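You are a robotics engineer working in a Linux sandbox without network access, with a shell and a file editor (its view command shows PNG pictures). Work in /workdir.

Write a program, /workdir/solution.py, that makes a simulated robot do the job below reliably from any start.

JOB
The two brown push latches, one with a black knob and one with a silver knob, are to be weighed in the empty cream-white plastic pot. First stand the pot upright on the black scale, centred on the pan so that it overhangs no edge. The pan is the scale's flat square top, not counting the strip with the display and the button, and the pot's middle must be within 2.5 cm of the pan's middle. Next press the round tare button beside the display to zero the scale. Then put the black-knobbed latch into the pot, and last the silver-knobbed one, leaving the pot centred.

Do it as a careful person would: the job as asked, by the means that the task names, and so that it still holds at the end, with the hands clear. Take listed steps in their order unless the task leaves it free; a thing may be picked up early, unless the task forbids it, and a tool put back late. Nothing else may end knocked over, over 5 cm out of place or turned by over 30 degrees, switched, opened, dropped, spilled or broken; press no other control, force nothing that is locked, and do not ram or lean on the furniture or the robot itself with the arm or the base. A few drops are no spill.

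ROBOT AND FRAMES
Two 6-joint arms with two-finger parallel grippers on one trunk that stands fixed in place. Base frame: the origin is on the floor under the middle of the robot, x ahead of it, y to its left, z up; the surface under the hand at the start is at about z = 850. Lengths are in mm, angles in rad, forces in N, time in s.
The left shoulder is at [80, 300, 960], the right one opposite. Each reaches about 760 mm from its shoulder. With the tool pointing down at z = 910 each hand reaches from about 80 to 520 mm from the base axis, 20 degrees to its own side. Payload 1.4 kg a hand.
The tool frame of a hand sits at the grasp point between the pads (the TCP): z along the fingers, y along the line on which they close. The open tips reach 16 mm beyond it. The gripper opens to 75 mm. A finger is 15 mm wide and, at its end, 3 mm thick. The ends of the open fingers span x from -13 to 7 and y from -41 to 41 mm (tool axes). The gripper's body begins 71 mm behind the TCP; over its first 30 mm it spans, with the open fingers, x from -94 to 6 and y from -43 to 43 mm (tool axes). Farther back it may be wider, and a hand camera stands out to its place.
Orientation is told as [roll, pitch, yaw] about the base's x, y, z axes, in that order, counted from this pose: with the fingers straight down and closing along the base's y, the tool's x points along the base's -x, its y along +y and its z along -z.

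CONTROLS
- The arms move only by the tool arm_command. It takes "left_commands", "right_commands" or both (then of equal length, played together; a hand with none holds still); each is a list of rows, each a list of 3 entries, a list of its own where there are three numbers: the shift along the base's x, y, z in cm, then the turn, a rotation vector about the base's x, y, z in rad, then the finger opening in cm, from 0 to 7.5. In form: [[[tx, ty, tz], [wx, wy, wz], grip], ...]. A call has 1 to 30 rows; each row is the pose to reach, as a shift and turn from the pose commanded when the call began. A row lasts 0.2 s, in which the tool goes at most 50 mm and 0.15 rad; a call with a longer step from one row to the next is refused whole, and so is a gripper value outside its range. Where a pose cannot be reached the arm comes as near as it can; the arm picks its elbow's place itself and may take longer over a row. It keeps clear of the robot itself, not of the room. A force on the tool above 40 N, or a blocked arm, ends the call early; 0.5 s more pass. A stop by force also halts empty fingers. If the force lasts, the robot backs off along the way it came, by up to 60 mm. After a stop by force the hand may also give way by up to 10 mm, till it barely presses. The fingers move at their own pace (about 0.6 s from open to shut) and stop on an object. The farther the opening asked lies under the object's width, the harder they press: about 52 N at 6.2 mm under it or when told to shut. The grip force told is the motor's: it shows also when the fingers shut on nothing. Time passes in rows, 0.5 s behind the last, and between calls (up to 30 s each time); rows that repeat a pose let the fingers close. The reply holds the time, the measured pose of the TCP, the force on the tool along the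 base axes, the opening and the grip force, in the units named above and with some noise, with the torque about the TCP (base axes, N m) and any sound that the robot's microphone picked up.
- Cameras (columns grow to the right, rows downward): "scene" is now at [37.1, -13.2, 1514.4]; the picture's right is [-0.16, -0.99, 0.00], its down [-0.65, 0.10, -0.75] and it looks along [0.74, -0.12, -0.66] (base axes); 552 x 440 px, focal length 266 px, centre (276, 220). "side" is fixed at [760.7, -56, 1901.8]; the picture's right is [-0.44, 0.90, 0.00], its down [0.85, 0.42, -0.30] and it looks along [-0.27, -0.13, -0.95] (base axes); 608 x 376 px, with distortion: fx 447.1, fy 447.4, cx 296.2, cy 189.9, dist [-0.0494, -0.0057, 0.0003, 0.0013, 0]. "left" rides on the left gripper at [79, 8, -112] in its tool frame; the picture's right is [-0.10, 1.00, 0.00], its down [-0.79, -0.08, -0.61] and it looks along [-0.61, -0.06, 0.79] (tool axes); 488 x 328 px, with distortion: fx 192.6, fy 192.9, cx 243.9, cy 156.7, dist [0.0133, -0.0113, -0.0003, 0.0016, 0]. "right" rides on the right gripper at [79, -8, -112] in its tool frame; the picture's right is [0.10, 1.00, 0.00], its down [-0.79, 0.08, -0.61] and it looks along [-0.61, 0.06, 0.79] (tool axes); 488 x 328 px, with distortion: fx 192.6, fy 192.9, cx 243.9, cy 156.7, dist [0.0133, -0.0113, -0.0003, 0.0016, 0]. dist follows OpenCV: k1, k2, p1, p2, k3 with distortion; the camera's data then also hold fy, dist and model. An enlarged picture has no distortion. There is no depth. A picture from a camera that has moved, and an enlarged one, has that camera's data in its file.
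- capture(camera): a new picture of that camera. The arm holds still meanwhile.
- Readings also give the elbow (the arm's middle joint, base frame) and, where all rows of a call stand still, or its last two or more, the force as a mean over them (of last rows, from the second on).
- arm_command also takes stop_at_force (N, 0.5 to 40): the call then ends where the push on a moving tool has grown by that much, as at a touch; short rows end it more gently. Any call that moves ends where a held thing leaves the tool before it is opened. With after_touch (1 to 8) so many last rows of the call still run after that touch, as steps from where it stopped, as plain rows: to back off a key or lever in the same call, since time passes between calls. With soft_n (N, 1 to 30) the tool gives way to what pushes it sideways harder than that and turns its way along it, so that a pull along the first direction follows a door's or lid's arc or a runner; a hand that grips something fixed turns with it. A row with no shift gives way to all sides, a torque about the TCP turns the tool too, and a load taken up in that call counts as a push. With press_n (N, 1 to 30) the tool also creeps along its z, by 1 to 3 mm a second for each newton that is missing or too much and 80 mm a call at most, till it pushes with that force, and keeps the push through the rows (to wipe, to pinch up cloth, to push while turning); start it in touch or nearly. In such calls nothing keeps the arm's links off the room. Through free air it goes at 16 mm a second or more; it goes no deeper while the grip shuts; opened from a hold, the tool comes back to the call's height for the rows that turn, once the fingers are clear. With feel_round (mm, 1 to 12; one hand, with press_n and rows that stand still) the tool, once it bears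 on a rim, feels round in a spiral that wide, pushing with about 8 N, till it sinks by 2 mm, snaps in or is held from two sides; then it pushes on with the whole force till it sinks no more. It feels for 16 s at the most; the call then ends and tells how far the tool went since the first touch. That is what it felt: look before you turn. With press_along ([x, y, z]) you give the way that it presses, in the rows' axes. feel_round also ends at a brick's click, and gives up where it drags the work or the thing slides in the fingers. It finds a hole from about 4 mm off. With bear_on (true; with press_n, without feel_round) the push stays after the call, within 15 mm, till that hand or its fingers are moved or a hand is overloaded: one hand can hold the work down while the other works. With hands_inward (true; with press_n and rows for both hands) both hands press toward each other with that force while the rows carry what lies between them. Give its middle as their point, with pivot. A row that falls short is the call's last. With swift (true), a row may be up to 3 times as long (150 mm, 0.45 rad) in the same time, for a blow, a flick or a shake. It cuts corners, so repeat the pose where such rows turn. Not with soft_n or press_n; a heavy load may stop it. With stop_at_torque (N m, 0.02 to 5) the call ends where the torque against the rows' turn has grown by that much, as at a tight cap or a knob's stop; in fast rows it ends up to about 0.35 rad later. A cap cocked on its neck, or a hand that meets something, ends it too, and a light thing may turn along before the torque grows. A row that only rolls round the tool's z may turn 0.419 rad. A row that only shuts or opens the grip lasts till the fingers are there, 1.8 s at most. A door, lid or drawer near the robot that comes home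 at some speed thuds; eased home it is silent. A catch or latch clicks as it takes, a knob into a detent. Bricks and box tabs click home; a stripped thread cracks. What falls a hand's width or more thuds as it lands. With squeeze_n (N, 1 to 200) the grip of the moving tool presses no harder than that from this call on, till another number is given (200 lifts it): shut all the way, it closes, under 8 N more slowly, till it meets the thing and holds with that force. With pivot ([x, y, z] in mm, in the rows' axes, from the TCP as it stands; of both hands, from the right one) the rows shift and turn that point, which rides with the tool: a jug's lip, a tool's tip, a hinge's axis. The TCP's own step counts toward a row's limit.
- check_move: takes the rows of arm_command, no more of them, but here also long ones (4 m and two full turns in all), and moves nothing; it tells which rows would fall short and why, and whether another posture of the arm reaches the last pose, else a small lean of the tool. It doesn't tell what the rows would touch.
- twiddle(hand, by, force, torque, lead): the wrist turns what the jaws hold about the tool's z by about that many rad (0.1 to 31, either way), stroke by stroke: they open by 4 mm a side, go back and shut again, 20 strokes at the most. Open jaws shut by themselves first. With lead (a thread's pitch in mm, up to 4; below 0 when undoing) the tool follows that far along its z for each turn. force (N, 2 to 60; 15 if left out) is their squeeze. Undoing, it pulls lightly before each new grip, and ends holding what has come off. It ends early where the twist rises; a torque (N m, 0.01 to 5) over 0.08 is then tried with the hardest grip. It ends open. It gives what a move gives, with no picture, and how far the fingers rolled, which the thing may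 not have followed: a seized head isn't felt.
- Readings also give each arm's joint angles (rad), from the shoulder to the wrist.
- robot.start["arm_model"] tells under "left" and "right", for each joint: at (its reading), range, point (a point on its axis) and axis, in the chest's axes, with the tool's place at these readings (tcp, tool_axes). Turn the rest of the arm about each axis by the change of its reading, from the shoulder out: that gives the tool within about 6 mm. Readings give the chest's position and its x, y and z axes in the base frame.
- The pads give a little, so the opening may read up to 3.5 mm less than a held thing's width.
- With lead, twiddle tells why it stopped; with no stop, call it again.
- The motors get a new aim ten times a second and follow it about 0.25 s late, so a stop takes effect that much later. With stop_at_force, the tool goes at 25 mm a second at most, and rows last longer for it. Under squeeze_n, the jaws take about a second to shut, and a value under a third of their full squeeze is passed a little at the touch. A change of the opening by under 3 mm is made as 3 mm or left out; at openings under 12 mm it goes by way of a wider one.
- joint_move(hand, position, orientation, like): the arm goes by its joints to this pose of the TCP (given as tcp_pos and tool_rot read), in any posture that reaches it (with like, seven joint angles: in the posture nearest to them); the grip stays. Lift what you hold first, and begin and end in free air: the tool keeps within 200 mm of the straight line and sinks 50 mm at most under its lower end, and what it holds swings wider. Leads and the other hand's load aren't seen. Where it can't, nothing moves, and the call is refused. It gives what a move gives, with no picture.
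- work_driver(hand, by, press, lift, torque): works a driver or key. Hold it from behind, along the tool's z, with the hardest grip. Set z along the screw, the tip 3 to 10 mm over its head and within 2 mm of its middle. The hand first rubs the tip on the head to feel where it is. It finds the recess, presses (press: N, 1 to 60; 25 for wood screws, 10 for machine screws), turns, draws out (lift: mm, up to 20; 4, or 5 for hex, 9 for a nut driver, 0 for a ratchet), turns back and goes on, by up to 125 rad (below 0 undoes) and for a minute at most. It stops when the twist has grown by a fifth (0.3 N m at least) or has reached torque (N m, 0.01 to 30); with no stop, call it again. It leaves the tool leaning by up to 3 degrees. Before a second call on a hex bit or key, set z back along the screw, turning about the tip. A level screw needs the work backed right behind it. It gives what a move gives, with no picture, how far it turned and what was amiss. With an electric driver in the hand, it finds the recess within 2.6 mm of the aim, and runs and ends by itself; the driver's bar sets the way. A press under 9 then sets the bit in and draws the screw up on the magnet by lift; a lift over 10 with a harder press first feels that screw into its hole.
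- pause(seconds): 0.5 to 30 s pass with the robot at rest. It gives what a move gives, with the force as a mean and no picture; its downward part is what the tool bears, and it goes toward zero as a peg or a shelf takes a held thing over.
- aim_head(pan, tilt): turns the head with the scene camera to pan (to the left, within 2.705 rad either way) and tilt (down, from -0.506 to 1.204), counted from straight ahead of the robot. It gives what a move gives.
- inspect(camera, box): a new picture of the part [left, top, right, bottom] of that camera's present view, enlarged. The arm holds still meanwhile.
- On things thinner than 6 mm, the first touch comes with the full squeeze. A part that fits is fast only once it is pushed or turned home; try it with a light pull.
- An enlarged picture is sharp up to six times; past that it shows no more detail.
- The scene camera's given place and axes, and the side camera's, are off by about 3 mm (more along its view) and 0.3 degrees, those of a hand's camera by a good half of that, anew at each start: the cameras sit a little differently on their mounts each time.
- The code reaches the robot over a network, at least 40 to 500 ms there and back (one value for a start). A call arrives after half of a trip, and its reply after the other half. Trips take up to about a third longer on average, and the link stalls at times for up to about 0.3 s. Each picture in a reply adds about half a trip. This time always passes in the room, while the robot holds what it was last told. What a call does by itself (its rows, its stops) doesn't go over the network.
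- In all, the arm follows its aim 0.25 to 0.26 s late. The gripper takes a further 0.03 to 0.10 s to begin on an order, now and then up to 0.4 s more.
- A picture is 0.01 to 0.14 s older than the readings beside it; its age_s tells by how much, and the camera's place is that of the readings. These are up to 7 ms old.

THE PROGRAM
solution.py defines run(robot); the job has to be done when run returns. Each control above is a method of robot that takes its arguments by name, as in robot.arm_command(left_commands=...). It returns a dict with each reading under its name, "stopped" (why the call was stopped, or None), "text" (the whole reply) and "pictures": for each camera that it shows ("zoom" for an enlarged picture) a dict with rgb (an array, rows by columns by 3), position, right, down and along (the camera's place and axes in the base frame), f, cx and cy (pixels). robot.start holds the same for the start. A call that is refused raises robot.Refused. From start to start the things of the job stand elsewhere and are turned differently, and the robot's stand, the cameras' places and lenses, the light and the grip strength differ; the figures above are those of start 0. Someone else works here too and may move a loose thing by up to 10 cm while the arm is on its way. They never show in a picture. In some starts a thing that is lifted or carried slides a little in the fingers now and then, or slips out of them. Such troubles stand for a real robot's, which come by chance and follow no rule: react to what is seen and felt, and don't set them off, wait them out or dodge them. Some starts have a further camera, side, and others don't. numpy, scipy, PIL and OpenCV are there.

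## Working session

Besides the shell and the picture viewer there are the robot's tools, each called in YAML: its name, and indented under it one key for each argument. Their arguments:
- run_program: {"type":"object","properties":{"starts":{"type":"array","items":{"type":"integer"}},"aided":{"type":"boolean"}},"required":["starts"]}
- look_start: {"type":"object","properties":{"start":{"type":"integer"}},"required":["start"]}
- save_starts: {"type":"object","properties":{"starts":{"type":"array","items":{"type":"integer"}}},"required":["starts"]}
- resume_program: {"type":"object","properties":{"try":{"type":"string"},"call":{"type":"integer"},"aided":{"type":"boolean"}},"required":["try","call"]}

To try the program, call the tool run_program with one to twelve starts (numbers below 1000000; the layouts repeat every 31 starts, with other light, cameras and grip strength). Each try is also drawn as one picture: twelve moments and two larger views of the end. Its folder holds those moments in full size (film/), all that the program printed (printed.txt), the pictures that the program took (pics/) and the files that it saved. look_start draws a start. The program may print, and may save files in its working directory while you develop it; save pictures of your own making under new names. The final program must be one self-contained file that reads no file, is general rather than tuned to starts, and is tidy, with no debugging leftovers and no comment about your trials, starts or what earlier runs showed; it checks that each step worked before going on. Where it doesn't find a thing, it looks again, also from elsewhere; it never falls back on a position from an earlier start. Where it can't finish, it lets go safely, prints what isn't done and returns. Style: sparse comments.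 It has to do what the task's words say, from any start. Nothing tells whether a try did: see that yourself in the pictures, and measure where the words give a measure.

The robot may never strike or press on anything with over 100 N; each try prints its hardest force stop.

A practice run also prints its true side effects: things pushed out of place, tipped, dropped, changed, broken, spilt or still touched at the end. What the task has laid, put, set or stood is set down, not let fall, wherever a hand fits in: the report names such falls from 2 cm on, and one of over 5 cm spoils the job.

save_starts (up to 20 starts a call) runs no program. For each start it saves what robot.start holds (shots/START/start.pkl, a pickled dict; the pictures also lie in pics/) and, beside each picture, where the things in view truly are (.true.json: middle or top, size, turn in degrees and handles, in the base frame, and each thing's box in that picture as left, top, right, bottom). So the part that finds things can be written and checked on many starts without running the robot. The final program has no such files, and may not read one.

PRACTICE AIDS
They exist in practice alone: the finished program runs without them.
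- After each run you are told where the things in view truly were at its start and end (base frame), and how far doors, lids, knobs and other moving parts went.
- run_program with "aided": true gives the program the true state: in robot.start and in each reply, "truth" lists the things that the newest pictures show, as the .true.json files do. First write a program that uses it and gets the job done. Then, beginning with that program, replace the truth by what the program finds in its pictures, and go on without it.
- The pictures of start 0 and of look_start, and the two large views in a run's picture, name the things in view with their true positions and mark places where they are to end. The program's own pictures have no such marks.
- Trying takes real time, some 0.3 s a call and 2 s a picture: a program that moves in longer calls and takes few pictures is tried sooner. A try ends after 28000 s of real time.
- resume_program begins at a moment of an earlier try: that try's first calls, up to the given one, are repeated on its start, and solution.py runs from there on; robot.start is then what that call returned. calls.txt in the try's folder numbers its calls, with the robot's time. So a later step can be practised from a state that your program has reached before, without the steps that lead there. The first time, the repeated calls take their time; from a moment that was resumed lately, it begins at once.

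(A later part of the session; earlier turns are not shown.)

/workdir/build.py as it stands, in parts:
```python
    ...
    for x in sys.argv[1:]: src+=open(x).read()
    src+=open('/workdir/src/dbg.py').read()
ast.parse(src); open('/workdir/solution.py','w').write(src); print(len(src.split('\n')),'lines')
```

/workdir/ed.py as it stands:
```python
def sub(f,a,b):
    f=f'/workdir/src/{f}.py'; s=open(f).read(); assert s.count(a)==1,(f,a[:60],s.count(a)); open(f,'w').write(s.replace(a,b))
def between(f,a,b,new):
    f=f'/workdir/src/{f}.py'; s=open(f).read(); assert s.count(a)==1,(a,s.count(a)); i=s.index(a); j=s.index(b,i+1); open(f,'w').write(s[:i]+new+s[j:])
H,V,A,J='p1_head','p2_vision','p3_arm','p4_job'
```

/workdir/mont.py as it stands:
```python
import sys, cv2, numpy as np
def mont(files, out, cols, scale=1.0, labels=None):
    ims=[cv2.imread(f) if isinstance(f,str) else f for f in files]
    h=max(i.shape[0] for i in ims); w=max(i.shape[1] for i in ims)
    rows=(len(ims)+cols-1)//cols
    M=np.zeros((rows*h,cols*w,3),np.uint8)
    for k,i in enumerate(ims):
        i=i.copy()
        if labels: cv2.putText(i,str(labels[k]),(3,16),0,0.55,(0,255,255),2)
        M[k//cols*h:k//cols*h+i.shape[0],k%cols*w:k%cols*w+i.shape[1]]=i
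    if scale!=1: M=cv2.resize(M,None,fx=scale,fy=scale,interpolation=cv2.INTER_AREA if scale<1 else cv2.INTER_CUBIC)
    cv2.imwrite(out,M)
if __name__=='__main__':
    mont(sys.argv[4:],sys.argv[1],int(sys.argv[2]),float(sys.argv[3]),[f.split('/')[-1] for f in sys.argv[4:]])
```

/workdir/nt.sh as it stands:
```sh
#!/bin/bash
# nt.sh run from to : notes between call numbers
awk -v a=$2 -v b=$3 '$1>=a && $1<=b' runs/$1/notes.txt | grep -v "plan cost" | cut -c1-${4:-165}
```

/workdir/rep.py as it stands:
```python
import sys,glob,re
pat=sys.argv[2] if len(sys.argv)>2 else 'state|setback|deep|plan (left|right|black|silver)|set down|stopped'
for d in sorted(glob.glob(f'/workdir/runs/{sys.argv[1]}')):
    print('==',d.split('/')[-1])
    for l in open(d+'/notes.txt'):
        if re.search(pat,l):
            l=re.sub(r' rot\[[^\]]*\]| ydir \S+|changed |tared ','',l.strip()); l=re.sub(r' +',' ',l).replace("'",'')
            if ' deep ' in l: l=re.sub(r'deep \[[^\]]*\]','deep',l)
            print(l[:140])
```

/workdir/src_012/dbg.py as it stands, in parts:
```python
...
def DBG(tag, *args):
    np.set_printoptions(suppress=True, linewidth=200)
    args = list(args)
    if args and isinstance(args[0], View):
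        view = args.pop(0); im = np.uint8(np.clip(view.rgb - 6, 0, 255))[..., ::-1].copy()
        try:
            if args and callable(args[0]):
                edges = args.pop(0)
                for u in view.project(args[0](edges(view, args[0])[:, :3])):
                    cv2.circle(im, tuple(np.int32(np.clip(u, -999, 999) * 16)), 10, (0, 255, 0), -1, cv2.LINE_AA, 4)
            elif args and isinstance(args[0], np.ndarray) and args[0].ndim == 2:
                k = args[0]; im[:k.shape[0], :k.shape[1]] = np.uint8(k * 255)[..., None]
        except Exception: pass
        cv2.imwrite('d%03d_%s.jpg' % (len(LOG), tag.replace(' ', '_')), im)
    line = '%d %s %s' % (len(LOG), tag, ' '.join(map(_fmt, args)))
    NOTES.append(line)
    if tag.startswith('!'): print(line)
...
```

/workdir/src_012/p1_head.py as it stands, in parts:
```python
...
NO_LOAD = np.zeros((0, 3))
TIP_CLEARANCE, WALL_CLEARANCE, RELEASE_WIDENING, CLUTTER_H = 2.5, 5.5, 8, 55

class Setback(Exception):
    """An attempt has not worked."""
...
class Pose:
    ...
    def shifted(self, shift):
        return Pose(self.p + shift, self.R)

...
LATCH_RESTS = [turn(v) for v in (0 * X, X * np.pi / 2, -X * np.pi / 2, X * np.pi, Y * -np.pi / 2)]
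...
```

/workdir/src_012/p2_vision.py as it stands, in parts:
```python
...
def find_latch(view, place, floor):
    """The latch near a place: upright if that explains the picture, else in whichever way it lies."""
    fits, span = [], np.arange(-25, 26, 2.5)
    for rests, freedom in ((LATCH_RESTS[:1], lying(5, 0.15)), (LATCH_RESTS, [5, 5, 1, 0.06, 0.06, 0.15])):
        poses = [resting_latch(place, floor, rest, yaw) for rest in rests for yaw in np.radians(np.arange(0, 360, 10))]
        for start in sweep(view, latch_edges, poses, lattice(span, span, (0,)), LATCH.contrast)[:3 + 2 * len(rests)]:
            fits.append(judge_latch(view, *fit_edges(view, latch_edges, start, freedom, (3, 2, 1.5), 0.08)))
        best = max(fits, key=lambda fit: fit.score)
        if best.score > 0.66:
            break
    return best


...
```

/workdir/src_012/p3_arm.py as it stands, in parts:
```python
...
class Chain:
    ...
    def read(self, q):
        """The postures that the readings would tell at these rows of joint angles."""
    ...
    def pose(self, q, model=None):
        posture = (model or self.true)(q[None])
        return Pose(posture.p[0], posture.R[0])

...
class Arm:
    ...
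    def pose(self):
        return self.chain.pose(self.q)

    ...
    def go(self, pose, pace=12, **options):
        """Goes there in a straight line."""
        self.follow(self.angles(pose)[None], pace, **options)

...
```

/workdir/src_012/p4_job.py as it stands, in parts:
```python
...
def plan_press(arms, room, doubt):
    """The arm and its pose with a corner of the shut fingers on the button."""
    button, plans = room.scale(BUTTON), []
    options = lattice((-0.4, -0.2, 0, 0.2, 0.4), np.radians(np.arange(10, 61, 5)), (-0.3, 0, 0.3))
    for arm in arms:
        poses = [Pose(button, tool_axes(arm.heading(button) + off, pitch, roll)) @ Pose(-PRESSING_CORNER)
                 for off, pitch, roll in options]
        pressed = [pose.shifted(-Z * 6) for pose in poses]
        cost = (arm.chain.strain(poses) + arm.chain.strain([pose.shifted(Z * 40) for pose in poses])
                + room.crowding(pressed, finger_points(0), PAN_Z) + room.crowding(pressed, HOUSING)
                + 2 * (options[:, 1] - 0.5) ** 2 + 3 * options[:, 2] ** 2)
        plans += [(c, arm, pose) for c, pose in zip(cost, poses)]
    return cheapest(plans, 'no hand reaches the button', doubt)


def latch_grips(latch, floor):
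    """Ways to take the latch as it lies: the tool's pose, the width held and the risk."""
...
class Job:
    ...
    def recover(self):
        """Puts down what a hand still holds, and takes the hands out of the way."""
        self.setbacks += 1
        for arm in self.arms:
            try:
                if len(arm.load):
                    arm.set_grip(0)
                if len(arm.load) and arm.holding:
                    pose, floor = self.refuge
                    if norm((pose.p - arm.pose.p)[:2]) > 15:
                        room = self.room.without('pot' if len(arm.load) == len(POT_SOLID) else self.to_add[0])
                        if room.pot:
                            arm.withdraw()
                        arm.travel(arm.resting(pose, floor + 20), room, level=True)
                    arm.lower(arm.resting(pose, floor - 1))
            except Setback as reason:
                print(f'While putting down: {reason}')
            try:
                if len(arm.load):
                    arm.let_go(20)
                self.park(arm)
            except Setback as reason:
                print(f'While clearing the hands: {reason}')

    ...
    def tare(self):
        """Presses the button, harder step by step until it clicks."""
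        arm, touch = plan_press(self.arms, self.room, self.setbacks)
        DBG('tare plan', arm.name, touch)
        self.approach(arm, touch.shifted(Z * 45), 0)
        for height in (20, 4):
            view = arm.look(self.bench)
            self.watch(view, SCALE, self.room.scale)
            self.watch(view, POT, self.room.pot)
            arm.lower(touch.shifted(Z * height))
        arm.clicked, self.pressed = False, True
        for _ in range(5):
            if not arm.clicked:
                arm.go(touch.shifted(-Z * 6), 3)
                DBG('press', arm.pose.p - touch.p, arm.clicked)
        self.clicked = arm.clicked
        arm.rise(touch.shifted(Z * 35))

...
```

run_program:
  starts: [62,65,67,70,75,92,63,64,66,68,69,71]

```text
start 62: the program ran to its end; ended at 208 s after 162 calls; force stops 0; side effects: none; picture: runs/012_start62/film.png
truly, at the start (base frame, mm): plastic pot middle [594.0, 83.0, 900.0], turned -139.0 degrees; parts scale pan top [538.0, -197.0, 868.0], turned -90.0 degrees; parts scale tare button middle [434.0, -252.0, 869.0], slid to -0.0 (shut 0.0, open 2.0); push latch middle [497.0, -425.0, 865.0], turned -30.0 degrees; push latch middle [670.0, -503.0, 865.0], turned 157.0 degrees; parts scale middle [520.0, -197.0, 859.0], turned -90.0 degrees; charging socket middle [690.0, -347.0, 875.0], turned 0.0 degrees; lining carpet piece middle [602.0, -682.0, 851.0], its own corners [[480.0, -557.0, 854.0], [475.0, -795.0, 851.0], [716.0, -802.0, 852.0], [721.0, -563.0, 851.0]], 100% lying open
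truly, at the end (base frame, mm): plastic pot middle [539.0, -197.0, 918.0], turned -167.0 degrees; parts scale pan top [538.0, -197.0, 868.0], turned -90.0 degrees; parts scale tare button middle [434.0, -252.0, 869.0], slid to -0.0 (shut 0.0, open 2.0); push latch middle [549.0, -198.0, 887.0], turned 14.0 degrees; push latch middle [535.0, -185.0, 917.0], turned -173.0 degrees; van curtain middle [530.0, 749.0, 851.0], its own corners [[367.0, 959.0, 851.0], [367.0, 555.0, 851.0], [685.0, 547.0, 851.0], [684.0, 949.0, 851.0]], 100% lying open
truly, parts that move: parts scale tare button slides from 0 (shut) to 2 (open) mm: -0 at the start, -0 to 2 on the way, -0 at the end
Done: the pot is centred, the scale was zeroed and both latches are in.
calls 162 pics 73 cpu 32

start 65: the program ran to its end; ended at 260 s after 139 calls; force stops 0; side effects: none; picture: runs/012_start65/film.png
truly, at the start (base frame, mm): plastic pot middle [591.0, 49.0, 900.0], turned 87.0 degrees; parts scale pan top [588.0, -136.0, 868.0], turned -90.0 degrees; parts scale tare button middle [484.0, -191.0, 869.0], slid to -0.0 (shut 0.0, open 2.0); push latch middle [549.0, -296.0, 865.0], turned -124.0 degrees; push latch middle [603.0, -396.0, 865.0], turned -45.0 degrees; parts scale middle [570.0, -136.0, 859.0], turned -90.0 degrees; charging socket middle [740.0, -286.0, 875.0], turned 0.0 degrees; van curtain middle [580.0, 699.0, 851.0], its own corners [[417.0, 909.0, 851.0], [417.0, 505.0, 851.0], [735.0, 497.0, 851.0], [734.0, 899.0, 851.0]], 100% lying open
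truly, at the end (base frame, mm): plastic pot middle [586.0, -137.0, 918.0], turned 77.0 degrees; parts scale pan top [588.0, -136.0, 868.0], turned -90.0 degrees; parts scale tare button middle [484.0, -191.0, 869.0], slid to -0.0 (shut 0.0, open 2.0); push latch middle [564.0, -145.0, 898.0], turned -157.0 degrees; push latch middle [572.0, -441.0, 865.0], turned -45.0 degrees
truly, parts that move: parts scale tare button slides from 0 (shut) to 2 (open) mm: -0 at the start, -0 to 2 on the way, -0 at the end
Setback: the latch is not where it was expected
Traceback (most recent call last):
  File "solution.py", line 1440, in run
    try: _run(Logged(robot))
         ~~~~^^^^^^^^^^^^^^^
  File "solution.py", line 1378, in run
    if job.advance():
       ~~~~~~~~~~~^^
  File "solution.py", line 1363, in advance
    self.add_latch()
    ~~~~~~~~~~~~~~^^
  File "solution.py", line 1320, in add_latch
    arm, grip, width = plan_latch_move(self.arms, room, colour, floor, self.setbacks)
                       ~~~~~~~~~~~~~~~^^^^^^^^^^^^^^^^^^^^^^^^^^^^^^^^^^^^^^^^^^^^^^^
  File "solution.py", line 1044, in plan_latch_move
    poses, widths, risks = zip(*latch_grips(latch, ground))
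    ^^^^^^^^^^^^^^^^^^^^
ValueError: not enough values to unpack (expected 3, got 0)

calls 139 pics 68 cpu 34

start 67: the program ran to its end; ended at 262 s after 180 calls; force stops 0; side effects: none; picture: runs/012_start67/film.png
truly, at the start (base frame, mm): plastic pot middle [439.0, 170.0, 900.0], turned 31.0 degrees; parts scale pan top [588.0, -104.0, 868.0], turned -90.0 degrees; parts scale tare button middle [484.0, -159.0, 869.0], slid to -0.0 (shut 0.0, open 2.0); push latch middle [427.0, -215.0, 865.0], turned 85.0 degrees; push latch middle [601.0, -383.0, 865.0], turned 130.0 degrees; parts scale middle [570.0, -104.0, 859.0], turned -90.0 degrees; charging socket middle [740.0, -254.0, 875.0], turned 0.0 degrees; van curtain middle [580.0, 699.0, 851.0], its own corners [[417.0, 909.0, 851.0], [417.0, 505.0, 851.0], [735.0, 497.0, 851.0], [734.0, 899.0, 851.0]], 100% lying open
truly, at the end (base frame, mm): plastic pot middle [584.0, -106.0, 918.0], turned -15.0 degrees; parts scale pan top [588.0, -104.0, 868.0], turned -90.0 degrees; parts scale tare button middle [484.0, -159.0, 869.0], slid to -0.0 (shut 0.0, open 2.0); push latch middle [571.0, -110.0, 888.0], turned 12.0 degrees; push latch middle [596.0, -101.0, 908.0], turned -176.0 degrees
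truly, parts that move: parts scale tare button slides from 0 (shut) to 2 (open) mm: -0 at the start, -0 to 2 on the way, -0 at the end
Setback: the pot is not where it was expected
Done: the pot is centred, the scale was zeroed and both latches are in.
calls 180 pics 84 cpu 36

start 70: the program ran to its end; ended at 229 s after 156 calls; force stops 0; side effects: none; picture: runs/012_start70/film.png
truly, at the start (base frame, mm): plastic pot middle [536.0, 86.0, 900.0], turned -95.0 degrees; parts scale pan top [638.0, -163.0, 868.0], turned -90.0 degrees; parts scale tare button middle [534.0, -218.0, 869.0], slid to -0.0 (shut 0.0, open 2.0); push latch middle [526.0, -346.0, 865.0], turned -56.0 degrees; push latch middle [615.0, -394.0, 865.0], turned -33.0 degrees; parts scale middle [620.0, -163.0, 859.0], turned -90.0 degrees; charging socket middle [790.0, -313.0, 875.0], turned 0.0 degrees
truly, at the end (base frame, mm): plastic pot middle [642.0, -166.0, 918.0], turned -128.0 degrees; parts scale pan top [638.0, -163.0, 868.0], turned -90.0 degrees; parts scale tare button middle [534.0, -218.0, 869.0], slid to -0.0 (shut 0.0, open 2.0); push latch middle [644.0, -155.0, 887.0], turned 13.0 degrees; push latch middle [651.0, -190.0, 889.0], turned 16.0 degrees
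truly, parts that move: parts scale tare button slides from 0 (shut) to 2 (open) mm: -0 at the start, -0 to 1.8 on the way, -0 at the end
Done: the pot is centred, the scale was zeroed and both latches are in.
calls 156 pics 73 cpu 31

start 75: the program ran to its end; ended at 268 s after 159 calls; force stops 0; side effects: none; picture: runs/012_start75/film.png
truly, at the start (base frame, mm): plastic pot middle [523.0, 260.0, 900.0], turned 170.0 degrees; parts scale pan top [538.0, 62.0, 868.0], turned -90.0 degrees; parts scale tare button middle [434.0, 7.0, 869.0], slid to -0.0 (shut 0.0, open 2.0); push latch middle [470.0, -89.0, 865.0], turned 142.0 degrees; push latch middle [527.0, -179.0, 865.0], turned -112.0 degrees; parts scale middle [520.0, 62.0, 859.0], turned -90.0 degrees; charging socket middle [690.0, -88.0, 875.0], turned 0.0 degrees
truly, at the end (base frame, mm): plastic pot middle [539.0, 61.0, 918.0], turned 157.0 degrees; parts scale pan top [538.0, 62.0, 868.0], turned -90.0 degrees; parts scale tare button middle [434.0, 7.0, 869.0], slid to -0.0 (shut 0.0, open 2.0); push latch middle [539.0, 60.0, 887.0], turned -171.0 degrees; push latch middle [525.0, 76.0, 911.0], turned -133.0 degrees; van curtain middle [530.0, 699.0, 851.0], its own corners [[367.0, 909.0, 851.0], [367.0, 505.0, 851.0], [685.0, 497.0, 851.0], [684.0, 899.0, 851.0]], 100% lying open
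truly, parts that move: parts scale tare button slides from 0 (shut) to 2 (open) mm: -0 at the start, -0 to 2 on the way, -0 at the end
Done: the pot is centred, the scale was zeroed and both latches are in.
calls 159 pics 74 cpu 34

start 92: the program ran to its end; ended at 273 s after 171 calls; force stops 0; side effects: none; picture: runs/012_start92/film.png
truly, at the start (base frame, mm): plastic pot middle [556.0, 259.0, 900.0], turned -78.0 degrees; parts scale pan top [688.0, -38.0, 868.0], turned -90.0 degrees; parts scale tare button middle [584.0, -93.0, 869.0], slid to -0.0 (shut 0.0, open 2.0); push latch middle [485.0, -187.0, 865.0], turned -96.0 degrees; push latch middle [663.0, -326.0, 865.0], turned 12.0 degrees; parts scale middle [670.0, -38.0, 859.0], turned -90.0 degrees; van curtain middle [680.0, 599.0, 851.0], its own corners [[517.0, 809.0, 851.0], [517.0, 405.0, 851.0], [835.0, 397.0, 851.0], [834.0, 799.0, 851.0]], 100% lying open
truly, at the end (base frame, mm): plastic pot middle [681.0, -42.0, 918.0], turned -72.0 degrees; parts scale pan top [688.0, -38.0, 868.0], turned -90.0 degrees; parts scale tare button middle [584.0, -93.0, 869.0], slid to -0.0 (shut 0.0, open 2.0); push latch middle [677.0, -49.0, 887.0], turned 17.0 degrees; push latch middle [672.0, -42.0, 917.0], turned 21.0 degrees
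truly, parts that move: parts scale tare button slides from 0 (shut) to 2 (open) mm: -0 at the start, -0 to 0.5 on the way, -0 at the end
Done: the pot is centred, the scale was zeroed and both latches are in.
calls 171 pics 74 cpu 29

start 63: the program ran to its end; ended at 326 s after 177 calls; force stops 0; side effects: none; picture: runs/012_start63/film.png
truly, at the start (base frame, mm): plastic pot middle [518.0, 294.0, 900.0], turned 58.0 degrees; parts scale pan top [538.0, 49.0, 868.0], turned -90.0 degrees; parts scale tare button middle [434.0, -6.0, 869.0], slid to -0.0 (shut 0.0, open 2.0); push latch middle [432.0, -138.0, 865.0], turned -68.0 degrees; push latch middle [559.0, -164.0, 865.0], turned -96.0 degrees; parts scale middle [520.0, 49.0, 859.0], turned -90.0 degrees; charging socket middle [690.0, -101.0, 875.0], turned 0.0 degrees
truly, at the end (base frame, mm): plastic pot middle [537.0, 43.0, 918.0], turned 31.0 degrees; parts scale pan top [538.0, 49.0, 868.0], turned -90.0 degrees; parts scale tare button middle [434.0, -6.0, 869.0], slid to -0.0 (shut 0.0, open 2.0); push latch middle [527.0, 36.0, 888.0], turned 25.0 degrees; push latch middle [561.0, 55.0, 913.0], turned -9.0 degrees; van curtain middle [530.0, 699.0, 851.0], its own corners [[367.0, 909.0, 851.0], [367.0, 505.0, 851.0], [685.0, 497.0, 851.0], [684.0, 899.0, 851.0]], 100% lying open
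truly, parts that move: parts scale tare button slides from 0 (shut) to 2 (open) mm: -0 at the start, -0 to 2 on the way, -0 at the end
Setback: the latch is not where it was expected
Done: the pot is centred, the scale was zeroed and both latches are in.
calls 177 pics 85 cpu 43

start 64: the program ran to its end; ended at 294 s after 201 calls; force stops 0; side effects: none; picture: runs/012_start64/film.png
truly, at the start (base frame, mm): plastic pot middle [629.0, -21.0, 900.0], turned 33.0 degrees; parts scale pan top [588.0, -190.0, 868.0], turned -90.0 degrees; parts scale tare button middle [484.0, -245.0, 869.0], slid to -0.0 (shut 0.0, open 2.0); push latch middle [440.0, -386.0, 865.0], turned 8.0 degrees; push latch middle [676.0, -508.0, 865.0], turned 124.0 degrees; parts scale middle [570.0, -190.0, 859.0], turned -90.0 degrees; charging socket middle [740.0, -340.0, 875.0], turned 0.0 degrees; van curtain middle [580.0, 649.0, 851.0], its own corners [[417.0, 859.0, 851.0], [417.0, 455.0, 851.0], [735.0, 447.0, 851.0], [734.0, 849.0, 851.0]], 100% lying open
truly, at the end (base frame, mm): plastic pot middle [588.0, -189.0, 918.0], turned 4.0 degrees; parts scale pan top [588.0, -190.0, 868.0], turned -90.0 degrees; parts scale tare button middle [484.0, -245.0, 869.0], slid to -0.0 (shut 0.0, open 2.0); push latch middle [595.0, -186.0, 887.0], turned 2.0 degrees; push latch middle [588.0, -184.0, 917.0], turned 166.0 degrees; van curtain middle [580.0, 649.0, 851.0], its own corners [[417.0, 859.0, 851.0], [417.0, 455.0, 851.0], [735.0, 447.0, 851.0], [734.0, 849.0, 851.0]], 100% lying open
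truly, parts that move: parts scale tare button slides from 0 (shut) to 2 (open) mm: -0 at the start, -0 to 2 on the way, -0 at the end
102 STOP stopped in row 5 (right hand): the held thing left the tool; the commanded pose is now the measured one
Setback: the right arm was stopped: stopped in row 5 (right hand): the held thing left the tool; the commanded pose is now the measured one
Done: the pot is centred, the scale was zeroed and both latches are in.
calls 201 pics 87 cpu 47

start 66: the program ran to its end; ended at 224 s after 160 calls; force stops 0; side effects: none; picture: runs/012_start66/film.png
truly, at the start (base frame, mm): plastic pot middle [444.0, 200.0, 900.0], turned -68.0 degrees; parts scale pan top [547.0, 0.0, 868.0], turned -90.0 degrees; parts scale tare button middle [443.0, -55.0, 869.0], slid to -0.0 (shut 0.0, open 2.0); push latch middle [499.0, -170.0, 865.0], turned -175.0 degrees; push latch middle [547.0, -326.0, 865.0], turned 47.0 degrees; parts scale middle [529.0, 0.0, 859.0], turned -90.0 degrees; charging socket middle [699.0, -150.0, 875.0], turned 0.0 degrees
truly, at the end (base frame, mm): plastic pot middle [549.0, 1.0, 918.0], turned -83.0 degrees; parts scale pan top [547.0, 0.0, 868.0], turned -90.0 degrees; parts scale tare button middle [443.0, -55.0, 869.0], slid to -0.0 (shut 0.0, open 2.0); push latch middle [557.0, 2.0, 887.0], turned -150.0 degrees; push latch middle [537.0, -6.0, 910.0], turned 20.0 degrees
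truly, parts that move: parts scale tare button slides from 0 (shut) to 2 (open) mm: -0 at the start, -0 to 0.9 on the way, -0 at the end
Done: the pot is centred, the scale was zeroed and both latches are in.
calls 160 pics 74 cpu 32

start 68: the program ran to its end; ended at 297 s after 212 calls; force stops 0; side effects: none; picture: runs/012_start68/film.png
truly, at the start (base frame, mm): plastic pot middle [551.0, 177.0, 900.0], turned 22.0 degrees; parts scale pan top [643.0, -50.0, 868.0], turned -90.0 degrees; parts scale tare button middle [539.0, -105.0, 869.0], slid to -0.0 (shut 0.0, open 2.0); push latch middle [615.0, -211.0, 865.0], turned -135.0 degrees; push latch middle [644.0, -358.0, 865.0], turned 174.0 degrees; parts scale middle [625.0, -50.0, 859.0], turned -90.0 degrees; charging socket middle [795.0, -200.0, 875.0], turned 0.0 degrees; van curtain middle [580.0, 699.0, 851.0], its own corners [[417.0, 909.0, 851.0], [417.0, 505.0, 851.0], [735.0, 497.0, 851.0], [734.0, 899.0, 851.0]], 100% lying open
truly, at the end (base frame, mm): plastic pot middle [644.0, -49.0, 918.0], turned -3.0 degrees; parts scale pan top [643.0, -50.0, 868.0], turned -90.0 degrees; parts scale tare button middle [539.0, -105.0, 869.0], slid to -0.0 (shut 0.0, open 2.0); push latch middle [642.0, -35.0, 887.0], turned -173.0 degrees; push latch middle [643.0, -68.0, 897.0], turned 173.0 degrees
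truly, parts that move: parts scale tare button slides from 0 (shut) to 2 (open) mm: -0 at the start, -0 to 2 on the way, -0 at the end
Setback: the latch is not where it was expected
160 STOP stopped in row 6 (right hand): the held thing left the tool; the commanded pose is now the measured one
Setback: the right arm was stopped: stopped in row 6 (right hand): the held thing left the tool; the commanded pose is now the measured one
Done: the pot is centred, the scale was zeroed and both latches are in.
calls 212 pics 100 cpu 40

start 69: the program ran to its end; ended at 302 s after 166 calls; force stops 0; side effects: none; picture: runs/012_start69/film.png
truly, at the start (base frame, mm): plastic pot middle [474.0, 73.0, 900.0], turned 102.0 degrees; parts scale pan top [588.0, -251.0, 868.0], turned -90.0 degrees; parts scale tare button middle [484.0, -306.0, 869.0], slid to -0.0 (shut 0.0, open 2.0); push latch middle [464.0, -407.0, 865.0], turned -86.0 degrees; push latch middle [706.0, -548.0, 865.0], turned -25.0 degrees; parts scale middle [570.0, -251.0, 859.0], turned -90.0 degrees; charging socket middle [740.0, -401.0, 875.0], turned 0.0 degrees; van curtain middle [580.0, 649.0, 851.0], its own corners [[417.0, 859.0, 851.0], [417.0, 455.0, 851.0], [735.0, 447.0, 851.0], [734.0, 849.0, 851.0]], 100% lying open
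truly, at the end (base frame, mm): plastic pot middle [589.0, -253.0, 918.0], turned 67.0 degrees; parts scale pan top [588.0, -251.0, 868.0], turned -90.0 degrees; parts scale tare button middle [484.0, -306.0, 869.0], slid to -0.0 (shut 0.0, open 2.0); push latch middle [584.0, -251.0, 887.0], turned 158.0 degrees; push latch middle [578.0, -253.0, 917.0], turned 8.0 degrees; van curtain middle [580.0, 649.0, 851.0], its own corners [[417.0, 859.0, 851.0], [417.0, 455.0, 851.0], [735.0, 447.0, 851.0], [734.0, 849.0, 851.0]], 100% lying open
truly, parts that move: parts scale tare button slides from 0 (shut) to 2 (open) mm: -0 at the start, -0 to 1.9 on the way, -0 at the end
Done: the pot is centred, the scale was zeroed and both latches are in.
calls 166 pics 73 cpu 36

start 71: the program ran to its end; ended at 347 s after 218 calls; force stops 0; side effects: none; picture: runs/012_start71/film.png
truly, at the start (base frame, mm): plastic pot middle [469.0, 242.0, 900.0], turned 48.0 degrees; parts scale pan top [533.0, 0.0, 868.0], turned -90.0 degrees; parts scale tare button middle [429.0, -55.0, 869.0], slid to -0.0 (shut 0.0, open 2.0); push latch middle [452.0, -151.0, 865.0], turned 43.0 degrees; push latch middle [519.0, -264.0, 865.0], turned 73.0 degrees; charging socket middle [685.0, -150.0, 875.0], turned 0.0 degrees; parts scale middle [515.0, 0.0, 859.0], turned -90.0 degrees
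truly, at the end (base frame, mm): plastic pot middle [532.0, -1.0, 918.0], turned 30.0 degrees; parts scale pan top [533.0, 0.0, 868.0], turned -90.0 degrees; parts scale tare button middle [429.0, -55.0, 869.0], slid to -0.0 (shut 0.0, open 2.0); push latch middle [540.0, 4.0, 887.0], turned 32.0 degrees; push latch middle [513.0, -6.0, 915.0], turned 39.0 degrees
truly, parts that move: parts scale tare button slides from 0 (shut) to 2 (open) mm: -0 at the start, -0 to 1.7 on the way, -0 at the end
Done: the pot is centred, the scale was zeroed and both latches are in.
calls 218 pics 101 cpu 44
```

```bash
cd /workdir && python rep.py '012_start65' 'state|setback|latch|fix none' | tail -32; echo; python rep.py '012_start92' 'press|tare|display|state|heard|click'; python rep.py '012_start66' 'press|tare|display|state|click';  python rep.py '012_start71' 'display|state|plan (left|right|black|silver)|set down|deep'
```

```text
== 012_start65
18 latch [ 550.5 -299. 857.3] 0.77 -0.27
19 latch [ 604.3 -399.3 857.3] 0.68 0.98
19 state inf [ 3.7 184.5] None False [black, silver]
55 latch [ 550.5 -299. 857.3] 0.77 -0.26
56 latch [ 604.3 -399.3 857.3] 0.67 0.99
56 state 1.84 [-0.7 -1.7] True False [black, silver]
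79 latch [ 550.5 -299. 857.3] 0.77 -0.26
80 latch [ 604.3 -399.3 857.3] 0.66 0.98
80 state 1.84 [-0.7 -1.7] True True [black, silver]
80 latch plan black right [ 537.6 -318. 869.5] pitch 25 head 56 34.00
85 watch latch [ 550.5 -298.3 856.2] 0.84 [ 0.06 0.71 -1.09 -0. -0. -0. ]
87 watch latch [ 550.4 -298.5 856.7] 0.80 [-0.12 -0.26 0.5 -0. -0. -0. ]
92 watch latch [ 550.3 -298.6 857.9] 0.75 [-0.07 -0.09 1.16 -0. -0. -0. ]
98 held latch [ 554.7 -299. 884.9] 0.83 [ 2.39 2.67 0.98 -0.01 -0.05 0. ]
102 held latch [ 594.7 -139.3 1023.8] 0.83 [-0.73 0.34 2.92 0.02 -0. -0. ]
105 held latch [ 593.5 -138. 1006.7] 0.85 [-0.07 -0.08 0.07 0.05 0.04 0.03]
123 latch [ 607.1 -401.2 854.3] 0.67 0.99
123 state 2.14 [-1.6 -1.4] True True [silver]
123 latch plan silver right [ 600.9 -393.5 884.2] pitch 25 head -75 25.00
128 watch latch [ 595.4 -417.1 854. ] 0.31 [-11.74 -15.87 -0.24 0. -0. 0.02]
128 setback the latch is not where it was expected
139 latch [ 581.2 -450.4 847.8] 0.64 0.99
139 state 2.14 [-1.6 -1.4] False True [silver]

== 012_start92
17 display arr None
19 state inf [-132.9 297. ] None False [black, silver]
57 display arr 0.93
59 state 3.28 [ 1.8 -2.7] True False [black, silver]
59 tare plan right [576.5 -95.5 887. ] pitch 35 head 22
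73 t114 r n4 d[ 1.9 -4.3 -7.4] g0 -> [579.0, -91.5, 895.5] op 0.0 gf 44 F[-1. -0. 3.] heard: click
73 press [ 0.6 -0. -2.4] True
84 display arr 0.91
86 state 3.28 [ 1.8 -2.7] True True [black, silver]
128 display arr 0.91
129 state 2.67 [ 0.3 -2.7] True True [silver]
171 display arr 0.83
171 state 7.70 [-6.6 -4. ] True True []
== 012_start66
17 display arr None
19 state inf [-101.2 200.7] None False [black, silver]
54 display arr 0.95
56 state 1.21 [ 0.7 -1. ] True False [black, silver]
56 tare plan right [441.2 -59.4 887.4] pitch 30 head 32
70 t98 r n5 d[ 0.4 1.3 -10.4] g0 -> [442.4, -54.6, 886.3] op 0.0 gf 35 F[-1. -0. 3.] heard: click
70 press [-0.2 -0.6 -3.2] True
81 display arr 0.95
83 state 1.22 [ 0.7 -1. ] True True [black, silver]
122 display arr 0.94
123 state 6.25 [5.8 2.3] True True [silver]
160 display arr 0.83
160 state 2.12 [1.9 1. ] True True []
== 012_start71
17 display arr None
19 state inf [-62.1 243.1] None False [black, silver]
19 pot plan left [451.7 194.1 944.3] pitch 45 head -17
45 set down [ 1.7 -1.2 -0.7]
56 display arr 0.92
58 state 3.40 [ 1.6 -3. ] True False [black, silver]
58 tare plan right [425.9 -61.4 887.4] pitch 30 head 33
83 display arr 0.92
85 state 47.97 [-45.1 16.3] True True [black, silver]
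85 pot plan right [451.5 41.5 963.1] pitch 35 head 45
104 set down [-1.9 -1.2 -0.6]
115 display arr 0.09
117 state 1.56 [-0.8 -1.4] False False [black, silver]
117 tare plan right [425.9 -61.4 887.4] pitch 30 head 33
140 display arr 0.04
142 state 1.62 [-0.8 -1.4] False True [black, silver]
142 latch plan black right [ 463.8 -144.5 869.8] pitch 15 head 43 34.00
169 deep [-1.4 -0.2 -3.1] lowest 37.08 tilt 26.01 mid 56.44
180 display arr 0.92
181 state 1.41 [-0.6 -1.3] True True [silver]
181 latch plan silver right [ 523.3 -251.9 869. ] pitch 5 head 73 34.00
207 deep [ 0. -0.9 -0.1] lowest 37.96 tilt 39.54 mid 62.58
218 display arr 0.86
218 state 1.66 [-0.9 -1.4] True True []
```

```bash
cd /workdir && ls runs/012_start65/ | grep -E "latch" | tr '\n' ' '; python mont.py v/a.png 4 0.6 runs/012_start65/d019_latch.jpg runs/012_start65/d123_latch.jpg runs/012_start65/d139_latch.jpg runs/012_start65/d128_watch_latch.jpg runs/012_start92/d057_display.jpg runs/012_start92/d084_display.jpg runs/012_start92/d128_display.jpg runs/012_start92/d171_display.jpg; ./nt.sh 012_start71 58 85 150; ./nt.sh 012_start92 68 76 150
```

```text
d018_latch.jpg d019_latch.jpg d055_latch.jpg d056_latch.jpg d079_latch.jpg d080_latch.jpg d085_watch_latch.jpg d087_watch_latch.jpg d092_watch_latch.jpg d098_held_latch.jpg d102_held_latch.jpg d105_held_latch.jpg d123_latch.jpg d128_watch_latch.jpg d139_latch.jpg 58 latch [ 451.5 -155.9  857.3] rot[ 0.  0. 43.] 0.77 -0.17
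58 state 3.40 [ 1.6 -3. ] changed True tared False ['black', 'silver']
58 tare plan right [425.9 -61.4 887.4] pitch 30 head 33 ydir 123/0
   59 t94 r n27 d[153.1 447.2   0.4] g0 -> [350.4, -110.7, 1057.2] op 0.0 gf 42 F[-3. -3. -4.] 
60 fix [ 350.6 -111.2 1056.7] pitch 14 head 32 ydir 123/-0 [ -2.7 -11.2  -3.1] [-1.3  3.   0.9] sd [1.4 2.9 4.2]
   61 t98 r n14 d[-103.8   25.2   11.7] g0 -> [251.1, -85.4, 1067.1] op 0.0 gf 42 F[2. 1. 2.] 
62 fix [ 250.3  -97.  1062.2] pitch 15 head 47 ydir 137/-0 [ 0.8 -5.6 -1.2] [-0.   0.4  0.3] sd [ 3.7  9.3 10.9]
   63 t103 r n16 d[ 178.9   34.3 -133.9] g0 -> [427.9, -51.1, 940.0] op 0.0 gf 42 F[1. 0. 4.] 
64 fix [424.5 -62.8 930.5] pitch 30 head 33 ydir 123/-0 [ 3.2 -0.8 -0.5] [-0.2  0.1  0.4] sd [1.  1.1 1.2]
64 watch scale [513.3  -3.8 850. ] rot[-0. -0. -0.] 0.79 [-2.1   1.35 -0.   -0.   -0.    0.  ]
64 watch pot [534.3  -8.3 868.7] rot[ 0.  0. -0.] 0.92 [-0.74  0.02  0.75 -0.   -0.    0.  ]
   65 t105 r n3 d[-3.1  4.  -9. ] g0 -> [425.1, -47.9, 931.5] op 0.0 gf 42 F[-1.  0.  1.] 
   66 t106 r n3 d[ 2.5 -3.  -9.5] g0 -> [427.5, -48.6, 922.4] op 0.0 gf 42 F[-0. -0.  1.] 
   67 t108 r n2 d[-2.3  1.3 -5.4] g0 -> [424.5, -48.9, 914.4] op 0.0 gf 43 F[ 0. -1.  2.] 
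   68 t109 r n3 d[6.8 0.6 4.7] g0 -> [428.2, -49.2, 915.4] op 0.0 gf 42 F[-3. -2. -1.] 
69 fix [427.5 -61.9 905.7] pitch 30 head 33 ydir 123/-0 [ 1.4 -1.5 -1.4] [ 0.3 -0.1  0.3] sd [1.2 0.9 1.1]
69 watch scale [515.6  -5.  850. ] rot[-0. -0. -1.] 0.84 [ 0.18  0.16 -0.   -0.   -0.   -0.  ]
69 watch pot [537.1  -7.6 867.9] rot[ 0.  0. -0.] 0.85 [ 2.04  0.72 -0.14  0.    0.   -0.  ]
   70 t111 r n3 d[ -7.5   1.5 -13.4] g0 -> [426.4, -47.2, 908.3] op 0.0 gf 42 F[ 0. -1.  3.] 
   71 t112 r n2 d[-0.6 -0.4 -6.3] g0 -> [425.0, -47.7, 902.6] op 0.0 gf 42 F[-0. -1.  2.] 
   72 t114 r n5 d[  1.    0.  -10.6] g0 -> [425.4, -46.8, 894.9] op 0.0 gf 42 F[-0. -1.  4.] heard: click
72 press [-0.3  0.9 -2.1] True
   73 t116 r n6 d[ 4.1 -1.6 51. ] g0 -> [426.1, -49.1, 927.7] op 0.0 gf 42 F[-0.  1. -3.] 
   74 t118 r n9 d[-2.3 -0.  87.3] g0 -> [427.6, -48.1, 1018.7] op 0.0 gf 42 F[-1. -0. -3.] 
   75 t125 r n27 d[-228.3 -513.4   42.5] g0 -> [200.6, -565.5, 1066.6] op 0.0 gf 43 F[ 2. -2.  2.] 
81 scale [515.4  -5.1 850. ] rot[ 0.  0. -0.] 0.88
82 pot [488.3  11.1 868. ] rot[ 0.  0. -0.] 0.98
83 display arr 0.92
84 latch [ 517.9 -269.2  857.3] rot[ 0.  0. 73.] 0.68 1.05
85 latch [ 451.6 -155.9  857.3] rot[ 0.  0. 43.] 0.78 -0.15
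85 state 47.97 [-45.1  16.3] changed True tared True ['black', 'silver']
85 pot plan right [451.5  41.5 963.1] pitch 35 head 45 ydir 135/0
   68 t108 r n4 d[ -1.7   0.5 -20.7] g0 -> [579.3, -91.6, 919.6] op 0.0 gf 44 F[-0.  0.  2.] 
   69 t109 r n2 d[-0.2 -0.4  0.6] g0 -> [577.0, -91.9, 915.3] op 0.0 gf 44 F[-6. -2. -1.] 
70 fix [575.4 -94.7 906.8] pitch 35 head 22 ydir 112/0 [ 0.2 -1.5 -1.4] [-0.   0.2 -0.1] sd [0.2 0.2 0.2]
70 watch scale [667.4 -38.4 850. ] rot[-0. -0. -0.] 0.92 [ 0.28  0.07 -0.   -0.   -0.   -0.01]
70 watch pot [688.6 -40.4 865.7] rot[-0.  0. -0.] 0.74 [ 1.66  0.71 -2.26  0.    0.   -0.  ]
   71 t111 r n3 d[ -0.3   0.1 -13.4] g0 -> [577.9, -91.8, 906.5] op 0.0 gf 44 F[-5. -1.  0.] 
   72 t112 r n2 d[-1.4  3.9 -5.3] g0 -> [577.5, -89.0, 899.3] op 0.0 gf 44 F[1. 0. 2.] 
   73 t114 r n4 d[ 1.9 -4.3 -7.4] g0 -> [579.0, -91.5, 895.5] op 0.0 gf 44 F[-1. -0.  3.] heard: click
73 press [ 0.6 -0.  -2.4] True
   74 t116 r n6 d[ 1.3  0.5 54. ] g0 -> [578.0, -91.9, 928.2] op 0.0 gf 44 F[ 0.  0. -2.] 
   75 t118 r n8 d[-0.3 -1.2 73.8] g0 -> [578.4, -92.4, 1018.5] op 0.0 gf 44 F[-7. -2. -3.] 
   76 t124 r n27 d[-383.3 -470.1   51.6] g0 -> [199.2, -566.3, 1066.4] op 0.0 gf 44 F[ 2. -2.  2.] 
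```

View /workdir/v/a.png

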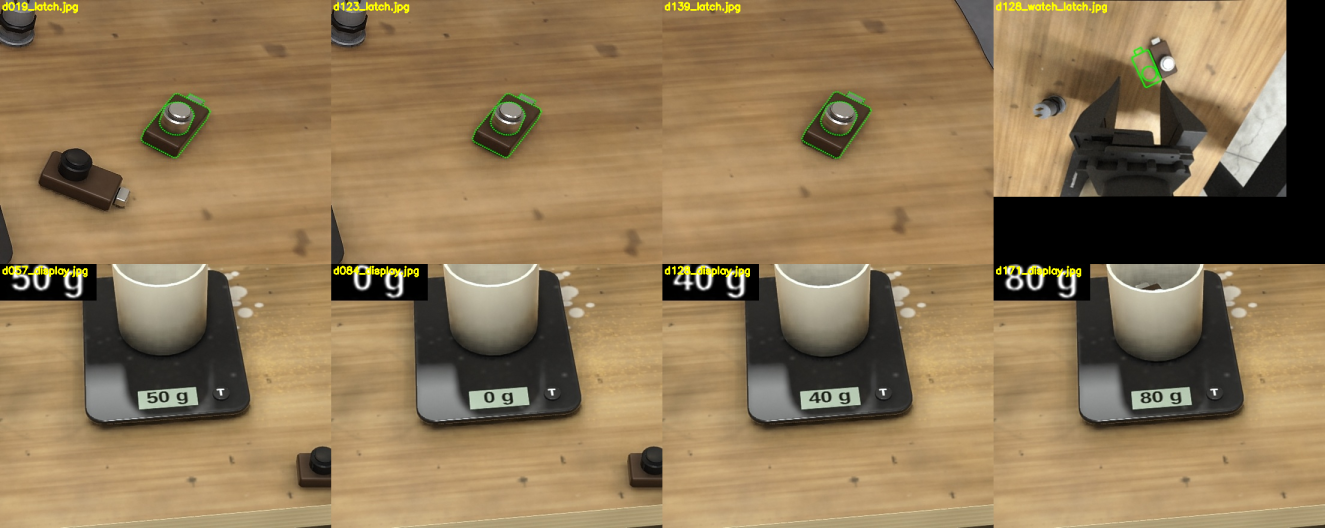

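```bash
cd /workdir && for d in runs/012_*; do echo -n "${d:14} "; grep -B1 -E "^[0-9]+ press" $d/notes.txt | grep -v '^--' | sed -E 's/.*(F\[[^]]*\]).*/\1/; s/^[0-9]+ press//' | tr '\n' ' '; echo; done; python rep.py '012_start6[7483]' 'setback|state'; python rep.py '012_*' 'deep' | tr '\n' ' ' | sed 's/== 012_/\n/g' | cut -c1-200
```

```text
62 F[-0.  0.  4.]  [-0.2  0.1 -2.1] True 
63 F[1. 0. 6.]  [0.3 0.9 0.1] True 
64 F[-1. -0.  6.]  [-0.3  0.2 -0.8] True 
65 F[-0.  0.  5.]  [ 0.6 -0.  -0. ] True 
66 F[-1. -0.  3.]  [-0.2 -0.6 -3.2] True 
67 F[0. 0. 4.]  [ 0.5  0.1 -3. ] True 
68 F[3. 1. 5.]  [ 0.4  0.7 -1.9] True 
69 F[-0.  1.  4.]  [ 1.2  0.1 -2.1] True 
70 F[-0.  1.  4.]  [ 1.5 -0.6 -4.6] True 
71 F[-0. -1.  4.]  [-0.3  0.9 -2.1] True F[-1. -1.  4.]  [ 1.6  1.2 -2.7] True 
75 F[-1.  0.  4.]  [ 1.1  1.5 -0.1] True 
92 F[-1. -0.  3.]  [ 0.6 -0.  -2.4] True 
== 012_start63
19 state inf [-20.7 244.9] None False [black, silver]
55 state 3.70 [ 2.1 -3.1] True False [black, silver]
81 state 3.70 [ 2.1 -3. ] True True [black, silver]
85 setback the latch is not where it was expected
97 state 3.69 [ 2.1 -3.1] False True [black, silver]
137 state 6.34 [-1.8 -6.1] True True [silver]
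177 state 6.01 [-1.1 -5.9] True True []
== 012_start64
19 state inf [ 40.9 168.8] None False [black, silver]
59 state 1.30 [ 0.4 -1.2] True False [black, silver]
84 state 1.29 [ 0.4 -1.2] True True [black, silver]
102 setback the right arm was stopped: stopped in row 5 (right hand): the held thing left the tool; the commanded pose is now the measured o
117 state 1.30 [ 0.4 -1.2] False True [black, silver]
161 state 0.98 [0.1 1. ] True True [silver]
201 state 0.98 [0. 1.] True True []
== 012_start67
19 state inf [-147.1 275.3] None False [black, silver]
25 setback the pot is not where it was expected
37 state inf [-141.3 358.3] False False [black, silver]
76 state 2.53 [ 1.5 -2. ] True False [black, silver]
100 state 2.53 [ 1.5 -2. ] True True [black, silver]
140 state 4.87 [-4. -2.8] True True [silver]
180 state 4.40 [-3.6 -2.6] True True []
== 012_start68
19 state inf [-93.3 227. ] None False [black, silver]
63 state 1.79 [-0.3 1.8] True False [black, silver]
90 state 1.79 [-0.3 1.8] True True [black, silver]
129 state 2.73 [1.2 2.5] True True [silver]
133 setback the latch is not where it was expected
145 state 2.73 [1.2 2.4] False True [silver]
160 setback the right arm was stopped: stopped in row 6 (right hand): the held thing left the tool; the commanded pose is now the measured o
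173 state 2.73 [1.2 2.5] False True [silver]
212 state 1.17 [0.6 1. ] True True []

start62 109 deep [ 0.7 -1.1 -1.3] lowest 37.07 tilt 25.01 mid 55.98 150 deep [ 0.5 -0. -0.1] lowest 48.74 tilt 12.74 mid 62.48 
start63 125 deep [-0.4 -0.7 -1.8] lowest 18.68 tilt 69.53 mid 57.84 166 deep [ 0.4 -0.3 -0.9] lowest 39.58 tilt 57.34 mid 68.52 
start64 149 deep [-1. -0.9 -4.5] lowest 17.84 tilt 53.19 mid 45.94 190 deep [ 0.6 -1.4 0.6] lowest 38.93 tilt 10.95 mid 52.22 
start65 111 deep [ 0.8 -0.8 -3.4] lowest 15.57 tilt 65.25 mid 46.25 
start66 111 deep [ 0.6 -0.3 0.7] lowest 29.54 tilt 47.31 mid 62.12 149 deep [-0.4 -0.5 -1.8] lowest 42.03 tilt 30.26 mid 63.03 
start67 128 deep [ 0.3 -1.9 0.7] lowest 18.13 tilt 69.70 mid 57.21 169 deep [-0.7 -0.7 -2.3] lowest 40.71 tilt 6.90 mid 51.44 
start68 117 deep [ 0.3 2.7 -3.4] lowest 45.23 tilt 22.97 mid 65.03 200 deep [-1.2 -0.3 -2.5] lowest 66.30 tilt 9.36 mid 78.41 
start69 112 deep [ 0. -3.1 -0. ] lowest 17.04 tilt 54.67 mid 52.26 155 deep [-0.5 -1.4 -1.5] lowest 36.13 tilt 28.19 mid 58.99 
start70 104 deep [ 1.6 0.5 -0.4] lowest 36.04 tilt 45.82 mid 62.02 145 deep [-0.7 0.1 -4.3] lowest 49.53 tilt 26.23 mid 68.85 
start71 169 deep [-1.4 -0.2 -3.1] lowest 37.08 tilt 26.01 mid 56.44 207 deep [ 0. -0.9 -0.1] lowest 37.96 tilt 39.54 mid 62.58 
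start75 111 deep [ 0.9 -1. 0.5] lowest 34.71 tilt 17.89 mid 50.74 148 deep [1.2 0.3 0.8] lowest 38.61 tilt 43.94 mid 69.67 
start92 117 deep [ 0.4 -1. 0.4] lowest 29.44 tilt 78.78 mid 69.73 159 deep [-0.4 0.6 -1.2] lowest 73.61 tilt 4.25 mid 83.21 
```

```bash
cd /workdir && python - <<'E'
from ed import *
sub(V,"(LATCH_RESTS, [5, 5, 1, 0.06, 0.06, 0.15])","(LATCH_RESTS[1:], [5, 5, 0, 0.04, 0.04, 0.15])")
sub(J,"""    poses, widths, risks = zip(*latch_grips(latch, ground))
""","""    grips = latch_grips(latch, ground)
    if not grips:
        raise Setback(f'the {colour}-knobbed latch cannot be gripped as it lies')
    poses, widths, risks = zip(*grips)
""")
sub(J,"pressed = [pose.shifted(-Z * 6) for pose in poses]","pressed = [pose.shifted(-Z * PRESS_DEPTH) for pose in poses]")
sub(J,"arm.go(touch.shifted(-Z * 6), 3)","arm.go(touch.shifted(-Z * PRESS_DEPTH), 3)")
sub(H,"TIP_CLEARANCE, WALL_CLEARANCE, RELEASE_WIDENING, CLUTTER_H = 2.5, 5.5, 8, 55","TIP_CLEARANCE, WALL_CLEARANCE, RELEASE_WIDENING, PRESS_DEPTH, CLUTTER_H = 2.5, 5.5, 8, 7.5, 55")
sub(J,"""        except Setback as reason:
            print(f'Setback: {reason}')""","""        except Exception as reason:
            print(f'Setback: {reason}')""")
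s=open('src/dbg.py').read().replace("    args = list(args)\n","    args = list(args)\n    if tag == 'setback' and not isinstance(args[0], Setback): print(traceback.format_exc()[-700:])\n",1); open('src/dbg.py','w').write(s)
E
cat tfind.py; time python tfind.py '012_start6[57]'
```

```text
from dev import *
import re
rows=[]; seen=set(); tiles=[]; t0=time.time(); n=0
for d in sorted(glob.glob('runs/'+sys.argv[1])):
    r=d.split('/')[-1]; st,L=load(r)
    for l in open(d+'/notes.txt'):
        m=re.match(r'(\d+) latch \[([^\]]*)\].* (-?[\d.]+) (\S+)$',l.strip())
        if not m or L[int(m.group(1))-1][0]!='inspect': continue
        k=int(m.group(1)); p=np.array(m.group(2).split(),float); key=(r,*np.round(p[:2]/25))
        if key in seen: continue
        seen.add(key); v=View(L[k-1][2]['pictures']['zoom']); place=np.r_[p[:2]+np.random.default_rng(k).uniform(-12,12,2),850]
        fit=find_latch(v,place,850.); n+=1; rows.append((fit.score,float(m.group(3)),r[4:].replace('start',''),k,fit.knob_light,fit.pose.R[2,2]))
        if 0.38<fit.score<0.66 or (fit.score>.6 and fit.pose.R[2,2]<.95):
            c=v.project(fit.pose.p).astype(int); im=np.pad(draw(v,latch_edges,fit.pose),((100,100),(100,100),(0,0)))[c[1]:c[1]+200,c[0]:c[0]+200].copy()
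            if im.shape[:2]==(200,200): cv2.putText(im,'%s %d %.2f'%(rows[-1][2],k,fit.score),(2,14),0,0.5,(0,255,255),1); tiles.append(im)
print((time.time()-t0)/n)
print(' '.join('%.2f/%.2f'%(a[0],a[1]) for a in sorted(rows)).replace('0.','.'))
print('knob',np.sort([a[4] for a in rows if a[0]>.55]).round(2).tolist())
tiles=tiles[:27]; tiles+=[0*tiles[0]]*(-len(tiles)%9)
cv2.imwrite('v/a.png',np.vstack([np.hstack(tiles[k:k+9]) for k in range(0,len(tiles),9)]))
1.2693119049072266
.54/.64 .63/.66 .67/.68 .71/.71 .73/.77
knob [-0.27000001072883606, -0.15000000596046448, 0.8899999856948853, 0.9800000190734863]
real	0m6.940s
user	0m6.878s
sys	0m0.193s
```

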